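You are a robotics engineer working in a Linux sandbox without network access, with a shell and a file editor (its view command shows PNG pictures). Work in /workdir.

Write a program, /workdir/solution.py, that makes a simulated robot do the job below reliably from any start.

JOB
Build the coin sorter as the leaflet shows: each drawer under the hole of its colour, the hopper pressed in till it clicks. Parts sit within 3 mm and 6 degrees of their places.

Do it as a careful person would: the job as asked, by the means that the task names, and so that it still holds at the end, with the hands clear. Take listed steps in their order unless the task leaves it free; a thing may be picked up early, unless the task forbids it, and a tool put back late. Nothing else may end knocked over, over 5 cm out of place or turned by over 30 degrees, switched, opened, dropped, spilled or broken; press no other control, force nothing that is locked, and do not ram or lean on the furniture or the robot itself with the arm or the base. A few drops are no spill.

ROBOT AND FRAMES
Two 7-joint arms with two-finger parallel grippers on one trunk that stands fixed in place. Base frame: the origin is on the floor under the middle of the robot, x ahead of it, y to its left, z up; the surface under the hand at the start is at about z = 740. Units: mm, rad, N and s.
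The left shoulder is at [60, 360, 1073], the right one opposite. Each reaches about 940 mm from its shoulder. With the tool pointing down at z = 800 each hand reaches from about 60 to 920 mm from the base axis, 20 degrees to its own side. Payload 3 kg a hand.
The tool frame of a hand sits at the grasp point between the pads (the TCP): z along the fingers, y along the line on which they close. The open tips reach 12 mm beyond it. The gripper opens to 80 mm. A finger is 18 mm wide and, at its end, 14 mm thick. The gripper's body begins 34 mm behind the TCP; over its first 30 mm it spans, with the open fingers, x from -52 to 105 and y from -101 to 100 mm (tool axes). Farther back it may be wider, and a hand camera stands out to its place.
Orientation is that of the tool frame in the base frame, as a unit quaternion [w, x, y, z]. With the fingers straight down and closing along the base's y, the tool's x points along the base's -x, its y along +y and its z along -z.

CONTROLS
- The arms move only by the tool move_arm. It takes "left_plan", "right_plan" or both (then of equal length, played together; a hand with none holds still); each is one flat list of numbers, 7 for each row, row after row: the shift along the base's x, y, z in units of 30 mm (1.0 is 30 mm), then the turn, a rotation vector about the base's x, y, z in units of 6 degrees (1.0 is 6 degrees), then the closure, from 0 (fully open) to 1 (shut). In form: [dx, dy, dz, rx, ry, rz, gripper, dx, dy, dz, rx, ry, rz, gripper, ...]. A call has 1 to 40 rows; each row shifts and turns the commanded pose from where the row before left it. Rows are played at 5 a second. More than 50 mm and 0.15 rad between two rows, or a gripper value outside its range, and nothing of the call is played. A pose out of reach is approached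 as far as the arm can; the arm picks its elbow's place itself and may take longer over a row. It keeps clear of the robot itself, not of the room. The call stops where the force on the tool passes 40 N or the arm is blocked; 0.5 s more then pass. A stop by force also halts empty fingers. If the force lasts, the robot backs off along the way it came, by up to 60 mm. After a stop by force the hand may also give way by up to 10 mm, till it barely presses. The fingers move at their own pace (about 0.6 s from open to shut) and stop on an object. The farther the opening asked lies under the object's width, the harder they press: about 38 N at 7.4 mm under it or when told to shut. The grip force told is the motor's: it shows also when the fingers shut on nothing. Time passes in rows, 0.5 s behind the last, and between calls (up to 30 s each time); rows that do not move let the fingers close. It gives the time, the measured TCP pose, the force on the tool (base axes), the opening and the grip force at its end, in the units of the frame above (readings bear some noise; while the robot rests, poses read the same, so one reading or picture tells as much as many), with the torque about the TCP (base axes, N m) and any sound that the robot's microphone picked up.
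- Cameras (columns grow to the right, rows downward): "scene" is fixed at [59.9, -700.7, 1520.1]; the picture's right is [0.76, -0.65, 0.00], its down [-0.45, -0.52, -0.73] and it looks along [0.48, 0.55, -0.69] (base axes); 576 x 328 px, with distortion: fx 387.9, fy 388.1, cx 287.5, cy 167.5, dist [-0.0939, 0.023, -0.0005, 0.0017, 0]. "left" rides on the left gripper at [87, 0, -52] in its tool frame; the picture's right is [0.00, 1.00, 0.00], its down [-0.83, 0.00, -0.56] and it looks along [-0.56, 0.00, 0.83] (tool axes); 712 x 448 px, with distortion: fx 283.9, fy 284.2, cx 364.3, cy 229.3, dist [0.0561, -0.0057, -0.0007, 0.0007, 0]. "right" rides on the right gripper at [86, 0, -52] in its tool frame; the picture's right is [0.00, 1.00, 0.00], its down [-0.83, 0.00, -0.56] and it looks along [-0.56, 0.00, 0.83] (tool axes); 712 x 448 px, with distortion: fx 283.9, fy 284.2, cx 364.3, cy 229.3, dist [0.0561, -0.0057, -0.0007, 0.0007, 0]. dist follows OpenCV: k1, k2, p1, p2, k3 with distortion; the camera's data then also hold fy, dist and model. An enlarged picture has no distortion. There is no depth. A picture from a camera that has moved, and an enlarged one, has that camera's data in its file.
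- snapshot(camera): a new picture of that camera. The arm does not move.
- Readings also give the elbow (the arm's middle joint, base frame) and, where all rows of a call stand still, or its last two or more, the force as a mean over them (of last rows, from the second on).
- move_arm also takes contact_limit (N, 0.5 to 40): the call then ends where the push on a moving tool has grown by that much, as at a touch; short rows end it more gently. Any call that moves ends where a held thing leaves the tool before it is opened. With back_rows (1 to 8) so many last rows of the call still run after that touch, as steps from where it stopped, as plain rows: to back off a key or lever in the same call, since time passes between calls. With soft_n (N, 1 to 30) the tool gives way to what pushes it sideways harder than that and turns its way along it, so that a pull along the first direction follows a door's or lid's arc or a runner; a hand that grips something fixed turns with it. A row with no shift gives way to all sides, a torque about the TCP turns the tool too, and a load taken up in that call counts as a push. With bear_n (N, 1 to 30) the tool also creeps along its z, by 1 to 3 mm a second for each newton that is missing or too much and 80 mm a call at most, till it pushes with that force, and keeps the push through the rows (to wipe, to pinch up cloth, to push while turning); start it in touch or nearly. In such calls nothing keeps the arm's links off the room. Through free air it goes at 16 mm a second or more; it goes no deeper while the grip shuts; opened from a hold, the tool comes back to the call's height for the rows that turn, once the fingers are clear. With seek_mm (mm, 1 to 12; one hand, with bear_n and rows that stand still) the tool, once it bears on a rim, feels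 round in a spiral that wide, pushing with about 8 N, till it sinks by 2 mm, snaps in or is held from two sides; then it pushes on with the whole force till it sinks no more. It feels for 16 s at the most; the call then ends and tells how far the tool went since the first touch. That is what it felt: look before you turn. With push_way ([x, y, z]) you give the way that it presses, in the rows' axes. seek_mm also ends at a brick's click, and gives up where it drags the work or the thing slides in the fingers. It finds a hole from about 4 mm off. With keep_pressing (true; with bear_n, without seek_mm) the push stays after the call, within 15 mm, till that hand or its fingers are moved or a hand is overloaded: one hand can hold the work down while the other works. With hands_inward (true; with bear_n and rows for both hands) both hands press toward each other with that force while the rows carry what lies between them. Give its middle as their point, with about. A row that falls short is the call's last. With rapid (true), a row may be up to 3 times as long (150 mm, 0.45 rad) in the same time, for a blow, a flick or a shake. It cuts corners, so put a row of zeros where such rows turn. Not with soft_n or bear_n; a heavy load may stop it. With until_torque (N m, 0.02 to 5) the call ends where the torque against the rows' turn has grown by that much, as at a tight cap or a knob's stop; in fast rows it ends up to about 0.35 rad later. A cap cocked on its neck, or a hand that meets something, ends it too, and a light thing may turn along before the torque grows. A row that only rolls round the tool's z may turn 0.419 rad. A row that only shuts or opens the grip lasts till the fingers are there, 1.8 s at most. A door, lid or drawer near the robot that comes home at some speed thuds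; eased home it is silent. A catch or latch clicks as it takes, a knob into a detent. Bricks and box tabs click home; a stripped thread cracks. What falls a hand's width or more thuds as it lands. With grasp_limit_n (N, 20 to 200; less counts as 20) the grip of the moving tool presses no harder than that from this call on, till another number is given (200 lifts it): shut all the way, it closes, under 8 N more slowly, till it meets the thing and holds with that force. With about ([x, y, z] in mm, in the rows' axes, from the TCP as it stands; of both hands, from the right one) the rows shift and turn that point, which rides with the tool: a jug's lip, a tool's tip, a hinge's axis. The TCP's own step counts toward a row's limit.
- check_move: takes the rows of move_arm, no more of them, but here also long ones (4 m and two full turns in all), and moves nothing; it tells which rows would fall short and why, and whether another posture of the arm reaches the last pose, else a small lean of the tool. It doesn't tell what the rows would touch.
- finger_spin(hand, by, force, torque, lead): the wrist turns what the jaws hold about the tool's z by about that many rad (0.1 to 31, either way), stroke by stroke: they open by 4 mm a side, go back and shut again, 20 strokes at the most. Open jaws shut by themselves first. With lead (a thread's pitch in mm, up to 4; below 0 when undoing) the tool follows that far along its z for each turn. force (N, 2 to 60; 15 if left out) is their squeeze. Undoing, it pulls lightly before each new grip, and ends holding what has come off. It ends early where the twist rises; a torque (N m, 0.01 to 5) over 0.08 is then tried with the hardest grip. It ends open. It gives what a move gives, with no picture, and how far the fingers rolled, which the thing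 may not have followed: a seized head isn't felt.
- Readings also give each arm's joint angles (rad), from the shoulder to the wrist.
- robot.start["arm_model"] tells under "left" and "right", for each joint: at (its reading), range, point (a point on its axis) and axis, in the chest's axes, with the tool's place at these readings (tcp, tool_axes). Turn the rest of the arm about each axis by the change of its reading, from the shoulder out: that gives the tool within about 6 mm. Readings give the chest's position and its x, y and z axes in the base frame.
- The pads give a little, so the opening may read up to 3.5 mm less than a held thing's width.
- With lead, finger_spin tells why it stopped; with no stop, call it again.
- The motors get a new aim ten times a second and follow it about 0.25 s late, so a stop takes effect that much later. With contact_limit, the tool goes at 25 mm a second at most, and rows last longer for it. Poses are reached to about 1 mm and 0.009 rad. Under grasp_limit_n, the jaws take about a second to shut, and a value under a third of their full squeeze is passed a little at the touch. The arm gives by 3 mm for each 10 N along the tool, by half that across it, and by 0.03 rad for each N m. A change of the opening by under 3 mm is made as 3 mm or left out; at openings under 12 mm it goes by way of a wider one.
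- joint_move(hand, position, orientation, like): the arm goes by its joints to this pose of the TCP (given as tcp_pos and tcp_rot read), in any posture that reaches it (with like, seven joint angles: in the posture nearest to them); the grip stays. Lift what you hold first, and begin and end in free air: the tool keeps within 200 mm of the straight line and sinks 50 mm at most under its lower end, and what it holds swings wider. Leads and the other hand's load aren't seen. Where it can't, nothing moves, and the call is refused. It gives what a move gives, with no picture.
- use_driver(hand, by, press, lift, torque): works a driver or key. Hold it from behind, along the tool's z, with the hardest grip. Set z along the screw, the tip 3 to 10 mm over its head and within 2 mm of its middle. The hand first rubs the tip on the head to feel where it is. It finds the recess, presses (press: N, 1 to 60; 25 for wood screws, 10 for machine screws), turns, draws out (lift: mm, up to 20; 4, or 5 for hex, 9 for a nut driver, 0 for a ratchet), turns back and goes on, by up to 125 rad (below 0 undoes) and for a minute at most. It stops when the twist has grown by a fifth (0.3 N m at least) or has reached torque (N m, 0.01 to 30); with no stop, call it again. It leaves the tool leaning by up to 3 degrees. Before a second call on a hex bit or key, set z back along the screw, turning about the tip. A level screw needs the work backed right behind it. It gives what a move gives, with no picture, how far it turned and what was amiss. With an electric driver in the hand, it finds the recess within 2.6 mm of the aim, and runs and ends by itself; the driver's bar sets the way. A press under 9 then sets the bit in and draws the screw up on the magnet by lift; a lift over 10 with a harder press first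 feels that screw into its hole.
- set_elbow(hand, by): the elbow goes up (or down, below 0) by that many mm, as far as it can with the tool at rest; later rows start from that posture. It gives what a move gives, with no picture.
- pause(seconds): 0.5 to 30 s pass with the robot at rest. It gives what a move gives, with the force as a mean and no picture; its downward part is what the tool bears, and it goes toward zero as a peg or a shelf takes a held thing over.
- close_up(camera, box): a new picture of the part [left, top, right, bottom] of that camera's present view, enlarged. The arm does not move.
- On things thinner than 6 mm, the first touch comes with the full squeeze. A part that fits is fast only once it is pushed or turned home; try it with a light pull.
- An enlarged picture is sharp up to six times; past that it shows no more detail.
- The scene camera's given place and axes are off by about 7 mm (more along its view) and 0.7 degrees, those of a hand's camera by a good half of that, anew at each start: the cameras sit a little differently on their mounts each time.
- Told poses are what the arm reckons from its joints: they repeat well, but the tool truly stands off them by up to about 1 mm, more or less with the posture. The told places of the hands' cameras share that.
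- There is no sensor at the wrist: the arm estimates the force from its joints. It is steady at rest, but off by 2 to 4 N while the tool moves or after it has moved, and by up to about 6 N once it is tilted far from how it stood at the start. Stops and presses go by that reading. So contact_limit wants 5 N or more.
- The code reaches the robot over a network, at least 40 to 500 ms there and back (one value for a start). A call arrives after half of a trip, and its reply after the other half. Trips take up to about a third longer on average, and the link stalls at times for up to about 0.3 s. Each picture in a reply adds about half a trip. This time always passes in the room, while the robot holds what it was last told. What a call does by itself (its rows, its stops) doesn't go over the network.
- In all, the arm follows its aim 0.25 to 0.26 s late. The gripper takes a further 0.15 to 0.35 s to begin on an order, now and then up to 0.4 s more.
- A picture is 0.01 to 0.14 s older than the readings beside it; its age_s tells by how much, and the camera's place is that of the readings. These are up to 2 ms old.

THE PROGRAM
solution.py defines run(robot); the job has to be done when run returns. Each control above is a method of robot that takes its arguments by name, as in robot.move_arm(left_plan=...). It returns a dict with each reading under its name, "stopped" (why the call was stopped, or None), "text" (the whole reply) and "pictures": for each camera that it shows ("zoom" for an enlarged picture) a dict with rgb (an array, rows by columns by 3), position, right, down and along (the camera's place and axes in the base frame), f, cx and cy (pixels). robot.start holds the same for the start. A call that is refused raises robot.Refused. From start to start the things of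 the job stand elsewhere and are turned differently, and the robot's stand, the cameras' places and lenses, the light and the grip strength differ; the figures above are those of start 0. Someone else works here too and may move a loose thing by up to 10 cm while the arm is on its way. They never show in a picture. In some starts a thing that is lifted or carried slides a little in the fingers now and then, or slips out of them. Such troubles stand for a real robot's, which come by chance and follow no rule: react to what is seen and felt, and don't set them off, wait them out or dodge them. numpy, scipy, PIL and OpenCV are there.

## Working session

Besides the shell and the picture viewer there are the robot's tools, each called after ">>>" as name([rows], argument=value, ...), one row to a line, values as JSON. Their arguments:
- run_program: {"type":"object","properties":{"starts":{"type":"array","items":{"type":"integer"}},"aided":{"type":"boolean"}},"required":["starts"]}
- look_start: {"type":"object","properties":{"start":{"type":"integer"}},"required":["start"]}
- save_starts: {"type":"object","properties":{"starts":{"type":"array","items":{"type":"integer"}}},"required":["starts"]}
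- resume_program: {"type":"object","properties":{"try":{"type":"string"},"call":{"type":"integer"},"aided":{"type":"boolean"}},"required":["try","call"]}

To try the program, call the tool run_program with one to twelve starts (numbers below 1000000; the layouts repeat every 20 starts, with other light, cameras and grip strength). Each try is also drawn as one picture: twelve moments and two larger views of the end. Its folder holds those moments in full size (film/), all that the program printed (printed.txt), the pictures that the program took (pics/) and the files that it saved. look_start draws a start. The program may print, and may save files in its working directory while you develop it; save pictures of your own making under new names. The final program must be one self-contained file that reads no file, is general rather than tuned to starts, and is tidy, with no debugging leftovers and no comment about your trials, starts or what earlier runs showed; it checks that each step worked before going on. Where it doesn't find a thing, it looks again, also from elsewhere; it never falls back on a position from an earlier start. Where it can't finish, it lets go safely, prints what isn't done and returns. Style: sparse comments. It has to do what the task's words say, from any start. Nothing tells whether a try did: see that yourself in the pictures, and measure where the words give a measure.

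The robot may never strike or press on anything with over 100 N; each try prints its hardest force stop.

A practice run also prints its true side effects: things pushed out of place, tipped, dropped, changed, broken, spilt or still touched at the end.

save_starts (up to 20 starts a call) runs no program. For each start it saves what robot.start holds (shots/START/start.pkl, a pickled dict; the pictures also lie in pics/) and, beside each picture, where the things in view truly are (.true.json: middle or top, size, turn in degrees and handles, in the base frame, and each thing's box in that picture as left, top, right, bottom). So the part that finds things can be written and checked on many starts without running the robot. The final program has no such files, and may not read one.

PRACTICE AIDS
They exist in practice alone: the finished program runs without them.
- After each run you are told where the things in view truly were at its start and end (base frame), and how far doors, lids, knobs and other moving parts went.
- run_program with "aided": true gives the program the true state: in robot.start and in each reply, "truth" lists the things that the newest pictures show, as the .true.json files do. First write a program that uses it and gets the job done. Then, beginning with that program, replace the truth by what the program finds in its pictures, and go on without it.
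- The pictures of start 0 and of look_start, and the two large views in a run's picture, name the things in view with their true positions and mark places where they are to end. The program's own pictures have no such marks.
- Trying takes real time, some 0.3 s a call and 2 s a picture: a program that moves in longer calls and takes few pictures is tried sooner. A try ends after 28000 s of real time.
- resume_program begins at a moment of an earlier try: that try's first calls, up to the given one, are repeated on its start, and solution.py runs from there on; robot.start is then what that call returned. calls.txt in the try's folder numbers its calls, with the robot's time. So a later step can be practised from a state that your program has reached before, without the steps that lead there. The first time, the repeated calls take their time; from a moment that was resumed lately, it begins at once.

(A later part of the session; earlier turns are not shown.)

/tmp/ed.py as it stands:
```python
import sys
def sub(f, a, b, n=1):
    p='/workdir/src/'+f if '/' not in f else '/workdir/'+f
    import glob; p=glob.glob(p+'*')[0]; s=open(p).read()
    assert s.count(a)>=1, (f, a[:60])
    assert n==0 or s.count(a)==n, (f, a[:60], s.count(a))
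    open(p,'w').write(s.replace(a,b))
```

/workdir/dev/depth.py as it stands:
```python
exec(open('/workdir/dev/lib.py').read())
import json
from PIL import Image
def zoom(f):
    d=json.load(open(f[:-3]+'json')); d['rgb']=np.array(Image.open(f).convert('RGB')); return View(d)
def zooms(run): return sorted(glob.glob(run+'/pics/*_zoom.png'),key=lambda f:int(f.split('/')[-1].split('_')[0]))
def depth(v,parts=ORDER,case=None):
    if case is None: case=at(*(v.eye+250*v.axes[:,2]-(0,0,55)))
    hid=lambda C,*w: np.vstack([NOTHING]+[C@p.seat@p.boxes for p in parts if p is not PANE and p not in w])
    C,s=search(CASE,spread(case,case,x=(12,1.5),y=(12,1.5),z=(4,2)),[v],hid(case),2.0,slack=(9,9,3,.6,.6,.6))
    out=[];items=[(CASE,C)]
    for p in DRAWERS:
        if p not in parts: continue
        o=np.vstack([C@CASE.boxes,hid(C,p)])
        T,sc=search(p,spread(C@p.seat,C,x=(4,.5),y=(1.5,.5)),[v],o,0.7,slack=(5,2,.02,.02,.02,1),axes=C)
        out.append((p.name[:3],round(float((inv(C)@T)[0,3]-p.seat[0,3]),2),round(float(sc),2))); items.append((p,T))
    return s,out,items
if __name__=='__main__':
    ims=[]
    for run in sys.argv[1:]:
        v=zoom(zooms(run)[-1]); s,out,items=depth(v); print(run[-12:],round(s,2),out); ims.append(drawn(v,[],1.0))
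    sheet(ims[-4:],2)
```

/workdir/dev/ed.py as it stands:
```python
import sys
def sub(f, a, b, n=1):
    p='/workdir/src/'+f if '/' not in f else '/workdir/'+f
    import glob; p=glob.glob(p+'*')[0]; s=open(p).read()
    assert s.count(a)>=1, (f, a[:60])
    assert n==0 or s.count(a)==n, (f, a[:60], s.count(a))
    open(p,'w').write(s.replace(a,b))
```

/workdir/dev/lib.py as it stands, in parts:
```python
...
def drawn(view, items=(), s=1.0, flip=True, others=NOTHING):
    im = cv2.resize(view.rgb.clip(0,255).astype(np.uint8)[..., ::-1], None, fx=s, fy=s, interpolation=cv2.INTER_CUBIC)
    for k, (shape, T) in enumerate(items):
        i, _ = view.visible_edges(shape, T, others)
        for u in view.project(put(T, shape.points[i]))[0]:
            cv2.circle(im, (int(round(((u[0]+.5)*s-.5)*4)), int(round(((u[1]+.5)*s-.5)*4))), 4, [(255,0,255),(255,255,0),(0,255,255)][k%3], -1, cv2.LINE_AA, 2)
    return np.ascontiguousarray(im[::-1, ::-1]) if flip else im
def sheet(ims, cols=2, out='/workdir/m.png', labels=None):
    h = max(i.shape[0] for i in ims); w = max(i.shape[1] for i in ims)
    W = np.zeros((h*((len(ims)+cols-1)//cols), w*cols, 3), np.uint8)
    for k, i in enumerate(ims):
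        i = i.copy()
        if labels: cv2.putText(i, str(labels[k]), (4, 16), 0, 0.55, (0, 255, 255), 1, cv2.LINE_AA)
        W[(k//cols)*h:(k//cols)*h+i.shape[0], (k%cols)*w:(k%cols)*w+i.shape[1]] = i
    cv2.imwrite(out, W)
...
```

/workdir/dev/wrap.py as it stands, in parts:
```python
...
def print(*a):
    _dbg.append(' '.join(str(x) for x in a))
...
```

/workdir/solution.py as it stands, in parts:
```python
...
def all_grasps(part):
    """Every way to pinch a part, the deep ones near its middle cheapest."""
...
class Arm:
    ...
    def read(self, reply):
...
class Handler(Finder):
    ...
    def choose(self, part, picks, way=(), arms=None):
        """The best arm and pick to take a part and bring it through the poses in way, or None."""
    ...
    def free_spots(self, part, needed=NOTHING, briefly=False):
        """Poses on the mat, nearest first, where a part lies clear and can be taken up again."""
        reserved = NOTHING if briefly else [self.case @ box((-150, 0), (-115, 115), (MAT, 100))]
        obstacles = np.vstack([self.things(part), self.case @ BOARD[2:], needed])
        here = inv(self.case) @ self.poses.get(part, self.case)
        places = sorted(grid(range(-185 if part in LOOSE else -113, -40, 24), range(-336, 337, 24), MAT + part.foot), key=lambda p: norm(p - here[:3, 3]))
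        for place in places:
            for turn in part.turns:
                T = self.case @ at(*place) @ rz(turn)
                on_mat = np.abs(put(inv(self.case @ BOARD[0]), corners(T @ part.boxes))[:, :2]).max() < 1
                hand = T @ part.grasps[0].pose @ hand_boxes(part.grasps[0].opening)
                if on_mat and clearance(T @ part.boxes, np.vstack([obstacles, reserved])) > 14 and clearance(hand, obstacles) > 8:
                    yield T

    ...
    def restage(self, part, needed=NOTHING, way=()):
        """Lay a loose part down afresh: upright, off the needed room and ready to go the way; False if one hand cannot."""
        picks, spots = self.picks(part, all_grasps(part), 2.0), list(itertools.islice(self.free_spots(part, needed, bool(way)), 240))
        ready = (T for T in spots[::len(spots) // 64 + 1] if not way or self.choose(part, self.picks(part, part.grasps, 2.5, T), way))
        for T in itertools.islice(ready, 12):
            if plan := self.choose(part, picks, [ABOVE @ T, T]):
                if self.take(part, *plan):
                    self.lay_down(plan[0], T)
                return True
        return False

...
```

```bash
cd /workdir; python3 - <<'EOF'
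exec(open('/workdir/dev/ed.py').read())
sub('70','''        picks, spots = self.picks(part, all_grasps(part), 2.0), list(itertools.islice(self.free_spots(part, needed, bool(way)), 240))
        ready = (T for T in spots[::len(spots) // 64 + 1] if not way or self.choose(part, self.picks(part, part.grasps, 2.5, T), way))
''','''        spots = list(itertools.islice(self.free_spots(part, needed, briefly=bool(way)), 240))
        picks, spots = self.picks(part, all_grasps(part), 2.0), spots[::len(spots) // 64 + 1]
        ready = (T for T in spots if not way or self.choose(part, self.picks(part, part.grasps, 2.5, T), way))
''')
sub('70','''        """Poses on the mat, nearest first, where a part lies clear and can be taken up again."""
''','''        """Poses on the mat, nearest first, where a part can be taken up again; in front of the case only briefly."""
''')
EOF
cat src/*.py > solution.py; cp solution.py dev/final_v10.py; awk 'length>135{print NR": "length}' solution.py; OMP_NUM_THREADS=1 python3 dev/mc.py 0 1; OMP_NUM_THREADS=1 python3 dev/falls.py lid 4 5
```

```text
1234: 140
1540: 154
1578: 136
0 [747. -49.] ok 8  ['lay yellow drawer', 'lay green drawer']
lid 4 [697.   1.] [-126.   55.  -10.    0.    0.  -10.] ok 1  ['lay lid']
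```

>>> run_program(starts=[341,343,344,345,346,347,349,350,352,357])

```text
start 341: the program ran to its end; ended at 753 s after 542 calls; force stops 0; side effects: none; picture: runs/050_start341/film.png
truly, at the start (base frame, mm): tall divider middle [793.0, 116.0, 792.0], turned -90.0 degrees; short divider middle [708.0, 116.0, 784.0], turned -90.0 degrees; coin ramp middle [594.0, 147.0, 762.0], turned -16.0 degrees; front pane middle [813.0, -311.0, 786.0], turned -90.0 degrees; yellow coin drawer middle [604.0, 39.0, 761.0], turned -16.0 degrees; red coin drawer middle [585.0, -49.0, 761.0], turned -90.0 degrees; green coin drawer middle [585.0, -129.0, 761.0], turned -90.0 degrees; sorter lid middle [704.0, -311.0, 782.0], turned -90.0 degrees; coin hopper middle [560.0, -204.0, 762.0], turned -180.0 degrees
truly, at the end (base frame, mm): tall divider middle [760.0, -19.0, 791.0], turned 0.0 degrees; short divider middle [761.0, -79.0, 783.0], turned 0.0 degrees; coin ramp middle [761.0, -51.0, 825.0], turned -90.0 degrees; front pane middle [732.0, -49.0, 826.0], turned -90.0 degrees; yellow coin drawer middle [751.0, -49.0, 771.0], turned -90.0 degrees; red coin drawer middle [751.0, -108.0, 771.0], turned -90.0 degrees; green coin drawer middle [751.0, 11.0, 771.0], turned -90.0 degrees; sorter lid middle [759.0, -49.0, 890.0], turned -90.0 degrees; coin hopper middle [760.0, 11.0, 880.0], turned -175.0 degrees

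start 343: the program ran to its end; ended at 993 s after 579 calls; force stops 0; side effects: none; picture: runs/050_start343/film.png
truly, at the start (base frame, mm): tall divider middle [743.0, 116.0, 792.0], turned -90.0 degrees; short divider middle [658.0, 116.0, 784.0], turned -90.0 degrees; coin ramp middle [622.0, 212.0, 754.0], turned -26.0 degrees; front pane middle [763.0, -311.0, 786.0], turned -90.0 degrees; yellow coin drawer middle [532.0, 81.0, 761.0], turned -176.0 degrees; red coin drawer middle [597.0, -49.0, 761.0], turned 94.0 degrees; green coin drawer middle [471.0, -18.0, 759.0], turned -161.0 degrees; sorter lid middle [668.0, -294.0, 782.0], turned -99.0 degrees; coin hopper middle [524.0, -301.0, 762.0], turned -82.0 degrees; sorter case middle [697.0, -49.0, 806.0], turned -90.0 degrees; sorter kit board middle [638.0, -49.0, 753.0], turned -90.0 degrees; sorter leaflet middle [951.0, -137.0, 873.0], turned -78.0 degrees
truly, at the end (base frame, mm): tall divider middle [710.0, -19.0, 791.0], turned -1.0 degrees; short divider middle [710.0, -78.0, 783.0], turned 0.0 degrees; coin ramp middle [710.0, -51.0, 825.0], turned -90.0 degrees; front pane middle [681.0, -49.0, 826.0], turned -90.0 degrees; yellow coin drawer middle [700.0, -49.0, 771.0], turned -90.0 degrees; red coin drawer middle [700.0, -109.0, 771.0], turned -90.0 degrees; green coin drawer middle [700.0, 11.0, 771.0], turned -90.0 degrees; sorter lid middle [709.0, -49.0, 890.0], turned -90.0 degrees; coin hopper middle [711.0, 11.0, 880.0], turned -80.0 degrees

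start 344: the program ran to its end; ended at 735 s after 540 calls; force stops 0; side effects: none; picture: runs/050_start344/film.png
truly, at the start (base frame, mm): tall divider middle [693.0, 66.0, 792.0], turned -90.0 degrees; short divider middle [608.0, 66.0, 784.0], turned -90.0 degrees; coin ramp middle [635.0, 215.0, 754.0], turned 110.0 degrees; front pane middle [713.0, -361.0, 786.0], turned -90.0 degrees; yellow coin drawer middle [513.0, 16.0, 761.0], turned 81.0 degrees; red coin drawer middle [485.0, -99.0, 761.0], turned -90.0 degrees; green coin drawer middle [518.0, -192.0, 761.0], turned 7.0 degrees; sorter lid middle [628.0, -354.0, 782.0], turned -102.0 degrees; coin hopper middle [498.0, -342.0, 762.0], turned -41.0 degrees; sorter case middle [647.0, -99.0, 806.0], turned -90.0 degrees
truly, at the end (base frame, mm): tall divider middle [660.0, -68.0, 791.0], turned 0.0 degrees; short divider middle [660.0, -128.0, 783.0], turned 0.0 degrees; coin ramp middle [660.0, -100.0, 825.0], turned -90.0 degrees; front pane middle [631.0, -99.0, 826.0], turned -90.0 degrees; yellow coin drawer middle [650.0, -97.0, 771.0], turned -90.0 degrees; red coin drawer middle [650.0, -157.0, 771.0], turned -90.0 degrees; green coin drawer middle [650.0, -39.0, 771.0], turned -90.0 degrees; sorter lid middle [658.0, -98.0, 890.0], turned -90.0 degrees; coin hopper middle [660.0, -38.0, 880.0], turned -33.0 degrees

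start 345: the program ran to its end; ended at 924 s after 543 calls; force stops 0; side effects: none; picture: runs/050_start345/film.png
truly, at the start (base frame, mm): tall divider middle [593.0, 66.0, 792.0], turned -90.0 degrees; short divider middle [508.0, 66.0, 784.0], turned -90.0 degrees; coin ramp middle [342.0, 157.0, 754.0], turned 80.0 degrees; front pane middle [613.0, -361.0, 786.0], turned -90.0 degrees; yellow coin drawer middle [440.0, -9.0, 761.0], turned 111.0 degrees; red coin drawer middle [384.0, -99.0, 761.0], turned -90.0 degrees; green coin drawer middle [369.0, -182.0, 761.0], turned -174.0 degrees; sorter lid middle [503.0, -361.0, 782.0], turned -90.0 degrees; coin hopper middle [358.0, -275.0, 762.0], turned 78.0 degrees; sorter case middle [547.0, -99.0, 806.0], turned -90.0 degrees; sorter kit board middle [488.0, -99.0, 753.0], turned -90.0 degrees; sorter leaflet middle [778.0, -33.0, 873.0], turned -87.0 degrees
truly, at the end (base frame, mm): tall divider middle [560.0, -70.0, 791.0], turned 0.0 degrees; short divider middle [561.0, -129.0, 783.0], turned 0.0 degrees; coin ramp middle [560.0, -102.0, 825.0], turned -90.0 degrees; front pane middle [531.0, -99.0, 826.0], turned -90.0 degrees; yellow coin drawer middle [550.0, -100.0, 771.0], turned -90.0 degrees; red coin drawer middle [551.0, -158.0, 771.0], turned -90.0 degrees; green coin drawer middle [551.0, -40.0, 771.0], turned -90.0 degrees; sorter lid middle [558.0, -100.0, 890.0], turned -90.0 degrees; coin hopper middle [560.0, -40.0, 880.0], turned 78.0 degrees

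start 346: the program ran to its end; ended at 966 s after 573 calls; force stops 0; side effects: none; picture: runs/050_start346/film.png
truly, at the start (base frame, mm): tall divider middle [793.0, 66.0, 792.0], turned -90.0 degrees; short divider middle [708.0, 66.0, 784.0], turned -90.0 degrees; coin ramp middle [665.0, 150.0, 760.0], turned 93.0 degrees; front pane middle [813.0, -361.0, 786.0], turned -90.0 degrees; yellow coin drawer middle [585.0, -19.0, 761.0], turned -90.0 degrees; red coin drawer middle [585.0, -99.0, 761.0], turned -90.0 degrees; green coin drawer middle [585.0, -179.0, 761.0], turned -90.0 degrees; sorter lid middle [751.0, -382.0, 780.0], turned 80.0 degrees; coin hopper middle [542.0, -307.0, 762.0], turned 48.0 degrees; sorter kit board middle [688.0, -99.0, 753.0], turned -90.0 degrees; sorter case middle [747.0, -99.0, 806.0], turned -90.0 degrees
truly, at the end (base frame, mm): tall divider middle [760.0, -69.0, 791.0], turned 0.0 degrees; short divider middle [760.0, -128.0, 783.0], turned 0.0 degrees; coin ramp middle [760.0, -101.0, 825.0], turned -90.0 degrees; front pane middle [731.0, -98.0, 826.0], turned -90.0 degrees; yellow coin drawer middle [751.0, -98.0, 771.0], turned -90.0 degrees; red coin drawer middle [750.0, -158.0, 771.0], turned -91.0 degrees; green coin drawer middle [751.0, -39.0, 771.0], turned -90.0 degrees; sorter lid middle [758.0, -98.0, 890.0], turned -90.0 degrees; coin hopper middle [760.0, -38.0, 880.0], turned 47.0 degrees

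start 347: the program ran to its end; ended at 1244 s after 855 calls; force stops 0; side effects: none; picture: runs/050_start347/film.png
truly, at the start (base frame, mm): tall divider middle [793.0, 16.0, 792.0], turned -90.0 degrees; short divider middle [708.0, 16.0, 784.0], turned -90.0 degrees; coin ramp middle [585.0, 95.0, 760.0], turned -34.0 degrees; front pane middle [813.0, -411.0, 786.0], turned -90.0 degrees; yellow coin drawer middle [640.0, -64.0, 761.0], turned 24.0 degrees; red coin drawer middle [585.0, -149.0, 761.0], turned -90.0 degrees; green coin drawer middle [562.0, -233.0, 761.0], turned -55.0 degrees; sorter lid middle [585.0, -444.0, 776.0], turned 9.0 degrees; coin hopper middle [553.0, -347.0, 762.0], turned 8.0 degrees; sorter kit board middle [688.0, -149.0, 753.0], turned -90.0 degrees; sorter case middle [747.0, -149.0, 806.0], turned -90.0 degrees
truly, at the end (base frame, mm): tall divider middle [760.0, -119.0, 791.0], turned 0.0 degrees; short divider middle [760.0, -179.0, 783.0], turned 0.0 degrees; coin ramp middle [760.0, -151.0, 825.0], turned -90.0 degrees; front pane middle [732.0, -149.0, 826.0], turned -90.0 degrees; yellow coin drawer middle [751.0, -149.0, 771.0], turned -90.0 degrees; red coin drawer middle [751.0, -209.0, 771.0], turned -90.0 degrees; green coin drawer middle [751.0, -90.0, 771.0], turned -90.0 degrees; sorter lid middle [758.0, -149.0, 890.0], turned -90.0 degrees; coin hopper middle [760.0, -89.0, 880.0], turned -12.0 degrees

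start 349: the program ran to its end; ended at 840 s after 619 calls; force stops 0; side effects: none; picture: runs/050_start349/film.png
truly, at the start (base frame, mm): tall divider middle [593.0, 116.0, 792.0], turned -90.0 degrees; short divider middle [508.0, 116.0, 784.0], turned -90.0 degrees; coin ramp middle [448.0, 248.0, 759.0], turned 5.0 degrees; front pane middle [613.0, -311.0, 786.0], turned -90.0 degrees; yellow coin drawer middle [413.0, 76.0, 761.0], turned -74.0 degrees; red coin drawer middle [417.0, -26.0, 761.0], turned 176.0 degrees; green coin drawer middle [371.0, -141.0, 761.0], turned 75.0 degrees; sorter lid middle [520.0, -289.0, 782.0], turned 89.0 degrees; coin hopper middle [390.0, -246.0, 762.0], turned -119.0 degrees; sorter case middle [547.0, -49.0, 806.0], turned -90.0 degrees; sorter leaflet middle [827.0, -67.0, 873.0], turned -81.0 degrees; sorter kit board middle [488.0, -49.0, 753.0], turned -90.0 degrees
truly, at the end (base frame, mm): tall divider middle [561.0, -19.0, 791.0], turned 0.0 degrees; short divider middle [561.0, -79.0, 783.0], turned 0.0 degrees; coin ramp middle [562.0, -51.0, 825.0], turned -90.0 degrees; front pane middle [532.0, -48.0, 826.0], turned -90.0 degrees; yellow coin drawer middle [551.0, -49.0, 771.0], turned -90.0 degrees; red coin drawer middle [551.0, -107.0, 771.0], turned -90.0 degrees; green coin drawer middle [551.0, 10.0, 771.0], turned -90.0 degrees; sorter lid middle [560.0, -49.0, 890.0], turned -90.0 degrees; coin hopper middle [561.0, 11.0, 880.0], turned -119.0 degrees

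start 350: the program ran to its end; ended at 811 s after 612 calls; force stops 0; side effects: none; picture: runs/050_start350/film.png
truly, at the start (base frame, mm): tall divider middle [743.0, 116.0, 792.0], turned -90.0 degrees; short divider middle [658.0, 116.0, 784.0], turned -90.0 degrees; coin ramp middle [533.0, 283.0, 754.0], turned -92.0 degrees; front pane middle [763.0, -311.0, 786.0], turned -90.0 degrees; yellow coin drawer middle [563.0, 70.0, 761.0], turned 112.0 degrees; red coin drawer middle [540.0, -81.0, 761.0], turned 88.0 degrees; green coin drawer middle [564.0, -366.0, 761.0], turned 117.0 degrees; sorter lid middle [654.0, -311.0, 782.0], turned -90.0 degrees; coin hopper middle [510.0, -219.0, 762.0], turned 2.0 degrees; sorter case middle [697.0, -49.0, 806.0], turned -90.0 degrees; sorter kit board middle [638.0, -49.0, 753.0], turned -90.0 degrees; sorter leaflet middle [958.0, -113.0, 873.0], turned -89.0 degrees
truly, at the end (base frame, mm): tall divider middle [710.0, -19.0, 791.0], turned 0.0 degrees; short divider middle [710.0, -79.0, 783.0], turned 0.0 degrees; coin ramp middle [710.0, -51.0, 825.0], turned -91.0 degrees; front pane middle [681.0, -49.0, 826.0], turned -90.0 degrees; yellow coin drawer middle [701.0, -48.0, 771.0], turned -90.0 degrees; red coin drawer middle [700.0, -108.0, 771.0], turned -90.0 degrees; green coin drawer middle [701.0, 11.0, 771.0], turned -90.0 degrees; sorter lid middle [709.0, -49.0, 890.0], turned -90.0 degrees; coin hopper middle [711.0, 11.0, 880.0], turned 4.0 degrees

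start 352: the program ran to its end; ended at 1233 s after 793 calls; force stops 0; side effects: none; picture: runs/050_start352/film.png
truly, at the start (base frame, mm): tall divider middle [593.0, 66.0, 792.0], turned -90.0 degrees; short divider middle [508.0, 66.0, 784.0], turned -90.0 degrees; coin ramp middle [398.0, 193.0, 762.0], turned -141.0 degrees; front pane middle [613.0, -361.0, 786.0], turned -90.0 degrees; yellow coin drawer middle [423.0, -14.0, 761.0], turned -167.0 degrees; red coin drawer middle [411.0, -104.0, 761.0], turned -78.0 degrees; green coin drawer middle [438.0, -192.0, 761.0], turned -11.0 degrees; sorter lid middle [503.0, -361.0, 782.0], turned -90.0 degrees; coin hopper middle [404.0, -352.0, 762.0], turned -92.0 degrees; sorter case middle [547.0, -99.0, 806.0], turned -90.0 degrees; sorter leaflet middle [804.0, -208.0, 873.0], turned -92.0 degrees; sorter kit board middle [488.0, -99.0, 753.0], turned -90.0 degrees
truly, at the end (base frame, mm): tall divider middle [560.0, -69.0, 791.0], turned 0.0 degrees; short divider middle [560.0, -129.0, 783.0], turned 0.0 degrees; coin ramp middle [560.0, -101.0, 825.0], turned -90.0 degrees; front pane middle [531.0, -99.0, 826.0], turned -90.0 degrees; yellow coin drawer middle [550.0, -99.0, 771.0], turned -90.0 degrees; red coin drawer middle [550.0, -158.0, 771.0], turned -90.0 degrees; green coin drawer middle [549.0, -40.0, 771.0], turned -90.0 degrees; sorter lid middle [559.0, -99.0, 890.0], turned -90.0 degrees; coin hopper middle [560.0, -39.0, 880.0], turned -83.0 degrees

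start 357: the program ran to its end; ended at 730 s after 512 calls; force stops 0; side effects: none; picture: runs/050_start357/film.png
truly, at the start (base frame, mm): tall divider middle [793.0, 66.0, 792.0], turned -90.0 degrees; short divider middle [708.0, 66.0, 784.0], turned -90.0 degrees; coin ramp middle [602.0, 177.0, 754.0], turned 2.0 degrees; front pane middle [813.0, -361.0, 786.0], turned -90.0 degrees; yellow coin drawer middle [627.0, 21.0, 761.0], turned 171.0 degrees; red coin drawer middle [585.0, -99.0, 761.0], turned -90.0 degrees; green coin drawer middle [527.0, -300.0, 760.0], turned 92.0 degrees; sorter lid middle [704.0, -361.0, 782.0], turned -90.0 degrees; coin hopper middle [617.0, -375.0, 762.0], turned -159.0 degrees; sorter kit board middle [688.0, -99.0, 753.0], turned -90.0 degrees; sorter case middle [747.0, -99.0, 806.0], turned -90.0 degrees
truly, at the end (base frame, mm): tall divider middle [760.0, -69.0, 791.0], turned 0.0 degrees; short divider middle [760.0, -129.0, 783.0], turned 0.0 degrees; coin ramp middle [760.0, -101.0, 825.0], turned -90.0 degrees; front pane middle [731.0, -99.0, 826.0], turned -90.0 degrees; yellow coin drawer middle [750.0, -98.0, 771.0], turned -90.0 degrees; red coin drawer middle [751.0, -157.0, 771.0], turned -90.0 degrees; green coin drawer middle [750.0, -39.0, 771.0], turned -90.0 degrees; sorter lid middle [759.0, -99.0, 890.0], turned -90.0 degrees; coin hopper middle [760.0, -39.0, 880.0], turned -152.0 degrees
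```

```bash
cd /workdir; wc -c runs/050_*/printed.txt; cat > /tmp/r.py <<'EOF'
exec(open('/workdir/dev/depth.py').read().split("if __name__")[0])
ims=[];L=[]
for run in sorted(glob.glob('runs/050_*')):
    v=zoom(zooms(run)[-1]); s,out,items=depth(v); print(run[-3:],round(float(s),2),out); ims.append(drawn(v,[],0.56)); L.append(run[-3:])
sheet(ims,4,labels=L)
EOF
python3 /tmp/r.py
```

```text
0 runs/050_start341/printed.txt
0 runs/050_start343/printed.txt
0 runs/050_start344/printed.txt
0 runs/050_start345/printed.txt
0 runs/050_start346/printed.txt
0 runs/050_start347/printed.txt
0 runs/050_start349/printed.txt
0 runs/050_start350/printed.txt
0 runs/050_start352/printed.txt
0 runs/050_start357/printed.txt
0 total
341 0.85 [('gre', 0.41, 0.62), ('yel', 0.3, 0.73), ('red', 0.57, 0.75)]
343 0.97 [('gre', -1.38, 0.48), ('yel', -0.38, 0.72), ('red', 0.67, 0.57)]
344 0.99 [('gre', 0.38, 0.67), ('yel', -0.17, 0.81), ('red', -2.09, 0.59)]
345 0.94 [('gre', 0.24, 0.67), ('yel', -0.27, 0.76), ('red', 0.29, 0.78)]
346 0.8 [('gre', 0.15, 0.67), ('yel', -0.2, 0.74), ('red', -0.64, 0.73)]
347 0.84 [('gre', 0.68, 0.6), ('yel', 0.47, 0.75), ('red', 0.78, 0.7)]
349 0.87 [('gre', 0.47, 0.69), ('yel', 0.15, 0.76), ('red', 0.53, 0.73)]
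350 0.95 [('gre', 0.19, 0.65), ('yel', -0.09, 0.74), ('red', 0.24, 0.74)]
352 0.96 [('gre', -1.81, 0.5), ('yel', -1.12, 0.76), ('red', 0.73, 0.62)]
357 0.95 [('gre', -0.61, 0.54), ('yel', -0.17, 0.69), ('red', 0.31, 0.75)]
```

View /workdir/m.png

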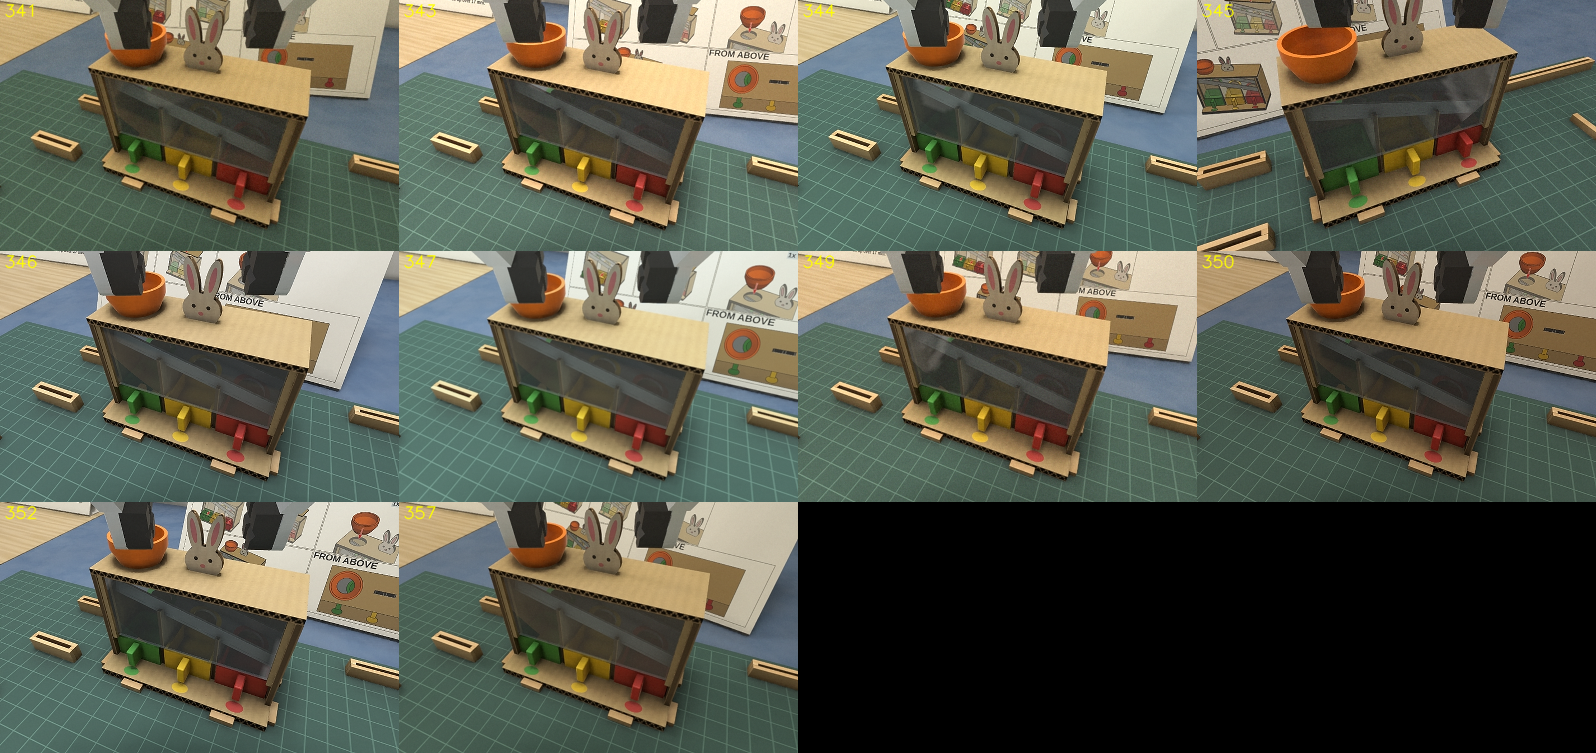

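```bash
cd /workdir; cat > /tmp/w2.py <<'EOF'
exec(open('/workdir/dev/depth.py').read().split("if __name__")[0])
run=sys.argv[1]; a,b=map(int,sys.argv[2:4]); out=sys.argv[4]
calls=[l.split() for l in open(run+'/calls.txt')]; ups=[c for c in calls if c[-1]=='close_up']
ims=[];L=[]
for c,f in zip(ups,zooms(run)):
    if a<=int(c[0])<=b:
        ims.append(cv2.resize(drawn(zoom(f),[],1.0),(180,113),interpolation=cv2.INTER_AREA)); L.append(c[0])
sheet(ims,11,out=out,labels=L); print(len(ims))
EOF
python3 /tmp/w2.py runs/050_start347 55 900 /workdir/m.png; python3 /tmp/w2.py runs/050_start352 55 900 /workdir/m2.png
```

```text
143
141
```

View /workdir/m.png

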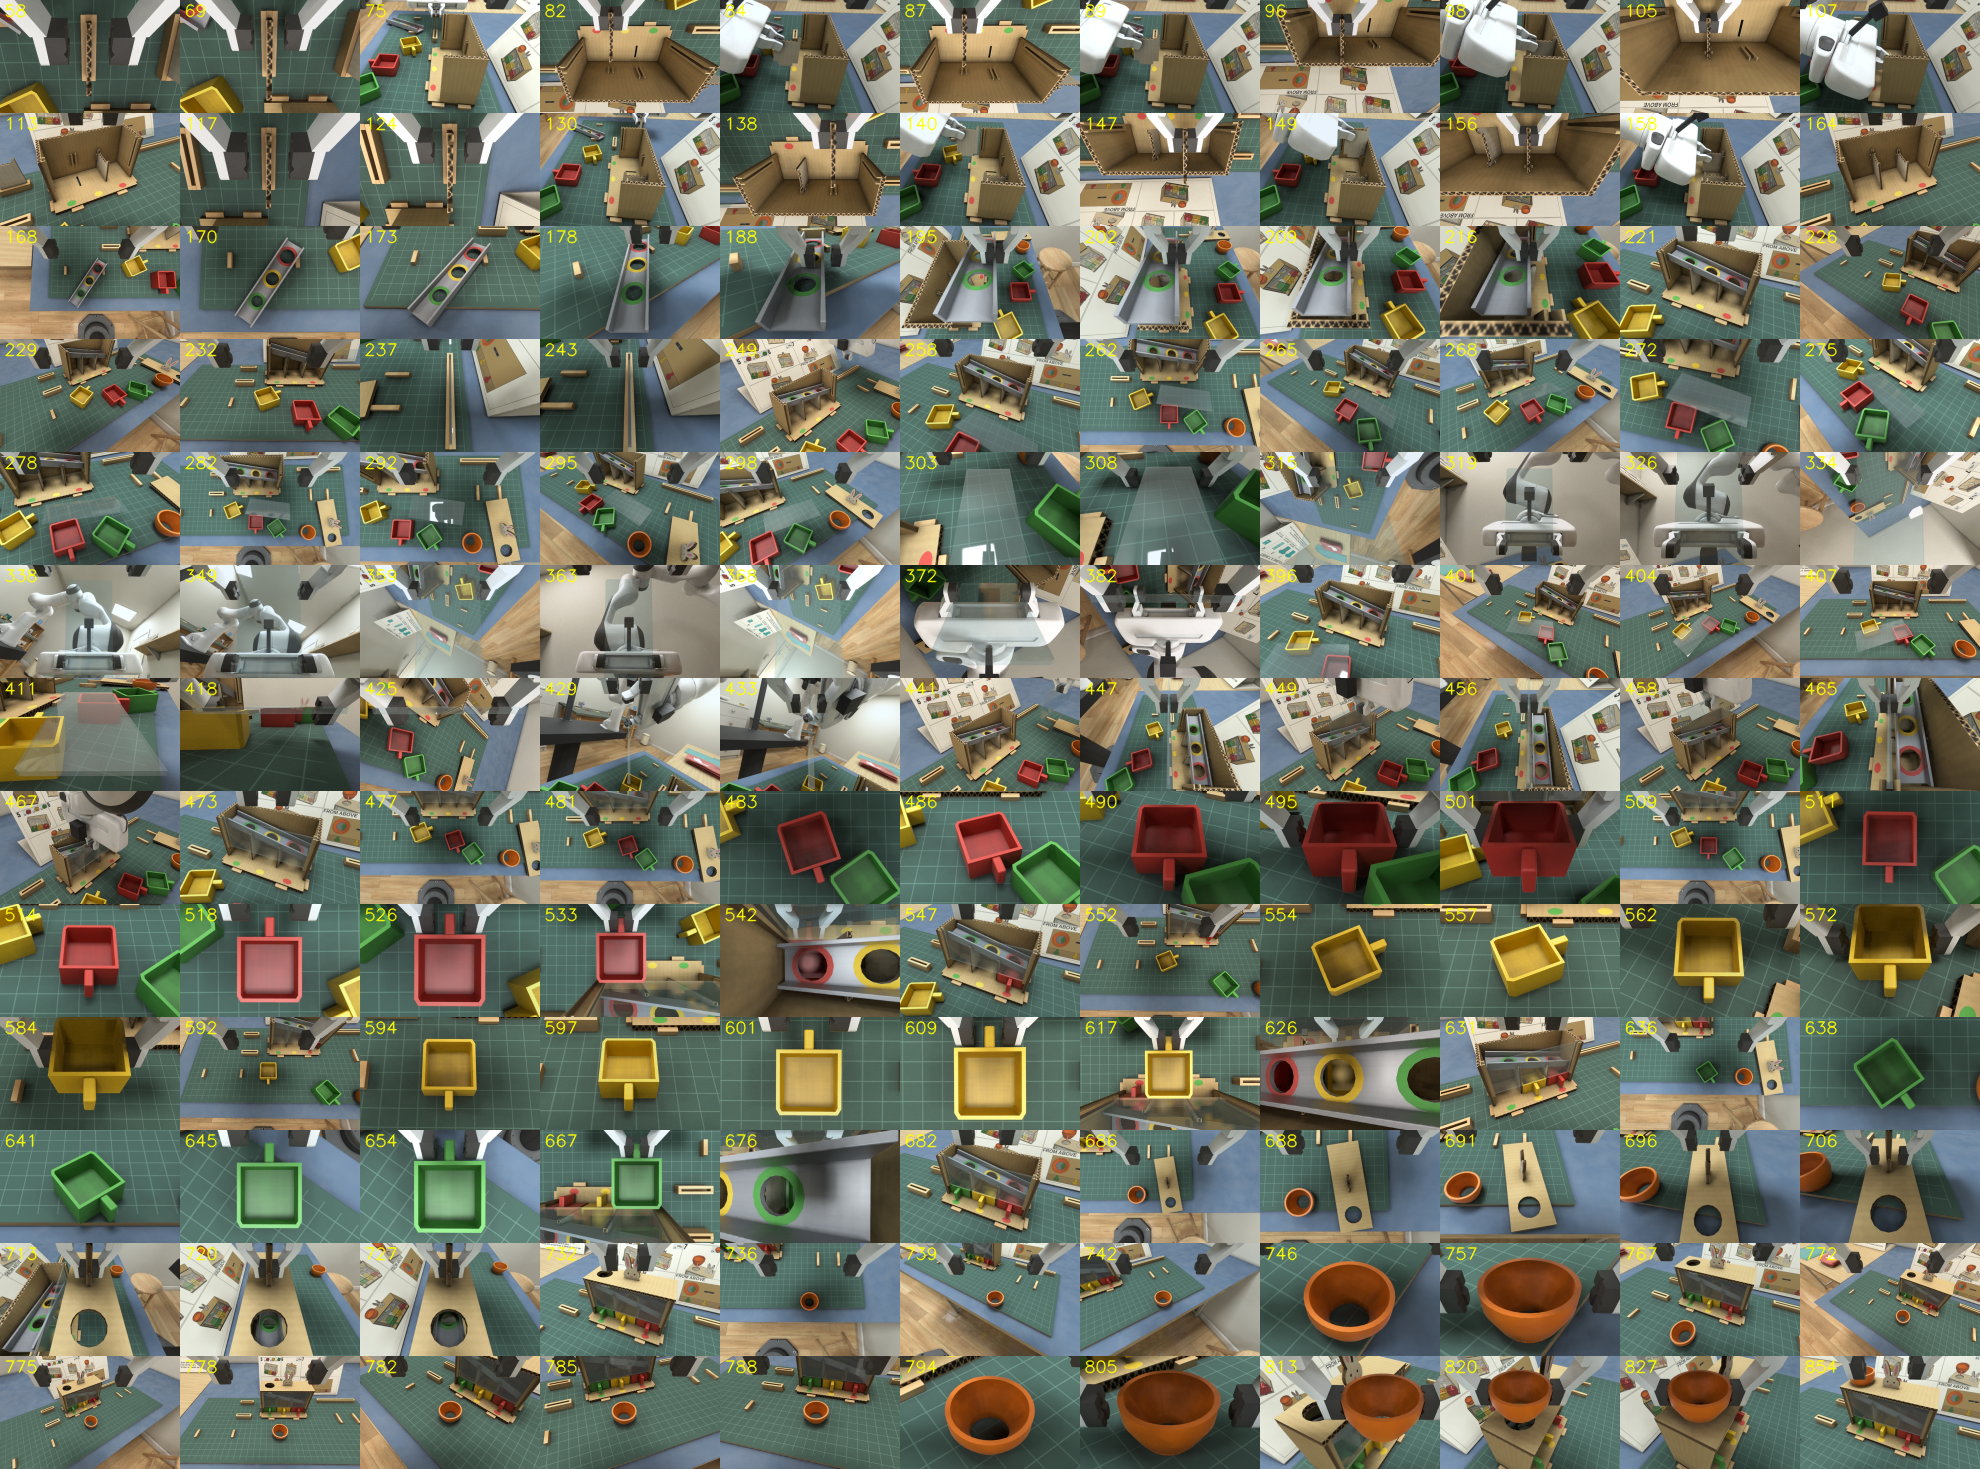

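View /workdir/m2.png

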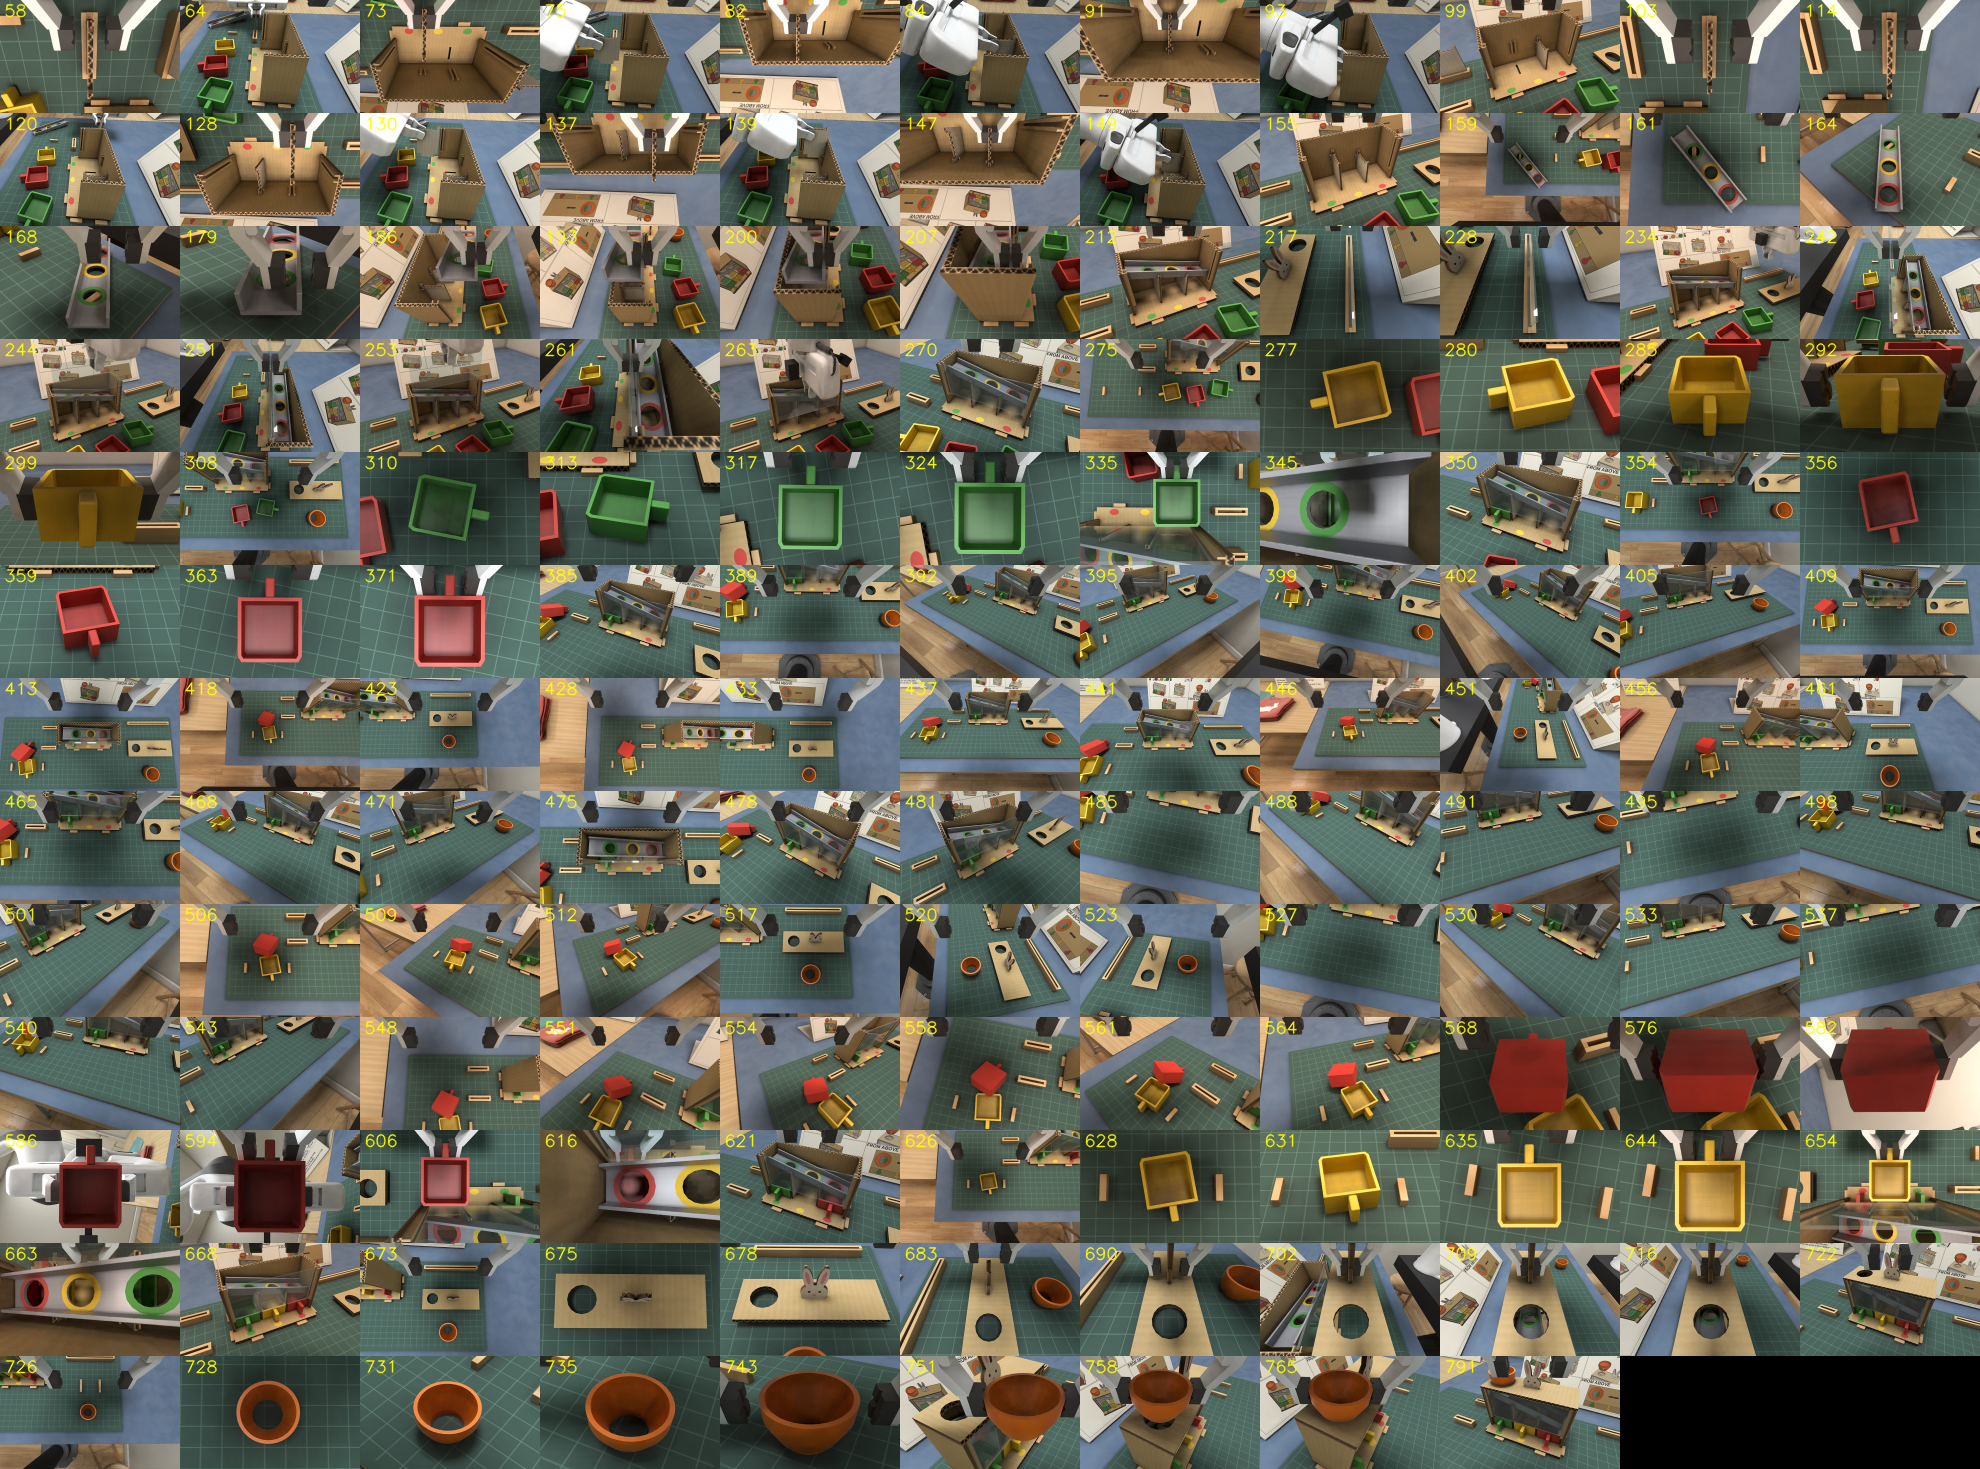

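```bash
cd /workdir; cat > /tmp/w3.py <<'EOF'
exec(open('/workdir/dev/depth.py').read().split("if __name__")[0])
ims=[];L=[]
for run in sys.argv[2:]:
    calls=[l.split() for l in open(run+'/calls.txt')]; ups=[c for c in calls if c[-1]=='close_up']
    for c,f in zip(ups,zooms(run)):
        if int(c[0])>=55:
            ims.append(cv2.resize(drawn(zoom(f),[],1.0),(142,89),interpolation=cv2.INTER_AREA)); L.append(c[0])
    while len(ims)%14: ims.append(ims[0]*0); L.append(run[-3:])
sheet(ims,14,out=sys.argv[1],labels=L); print(len(ims))
EOF
python3 /tmp/w3.py m.png runs/050_start343 runs/050_start346 runs/050_start349; python3 /tmp/w3.py m2.png runs/050_start350 runs/050_start341 runs/050_start344; python3 /tmp/w3.py m3.png runs/050_start345 runs/050_start357
```

```text
308
308
182
```

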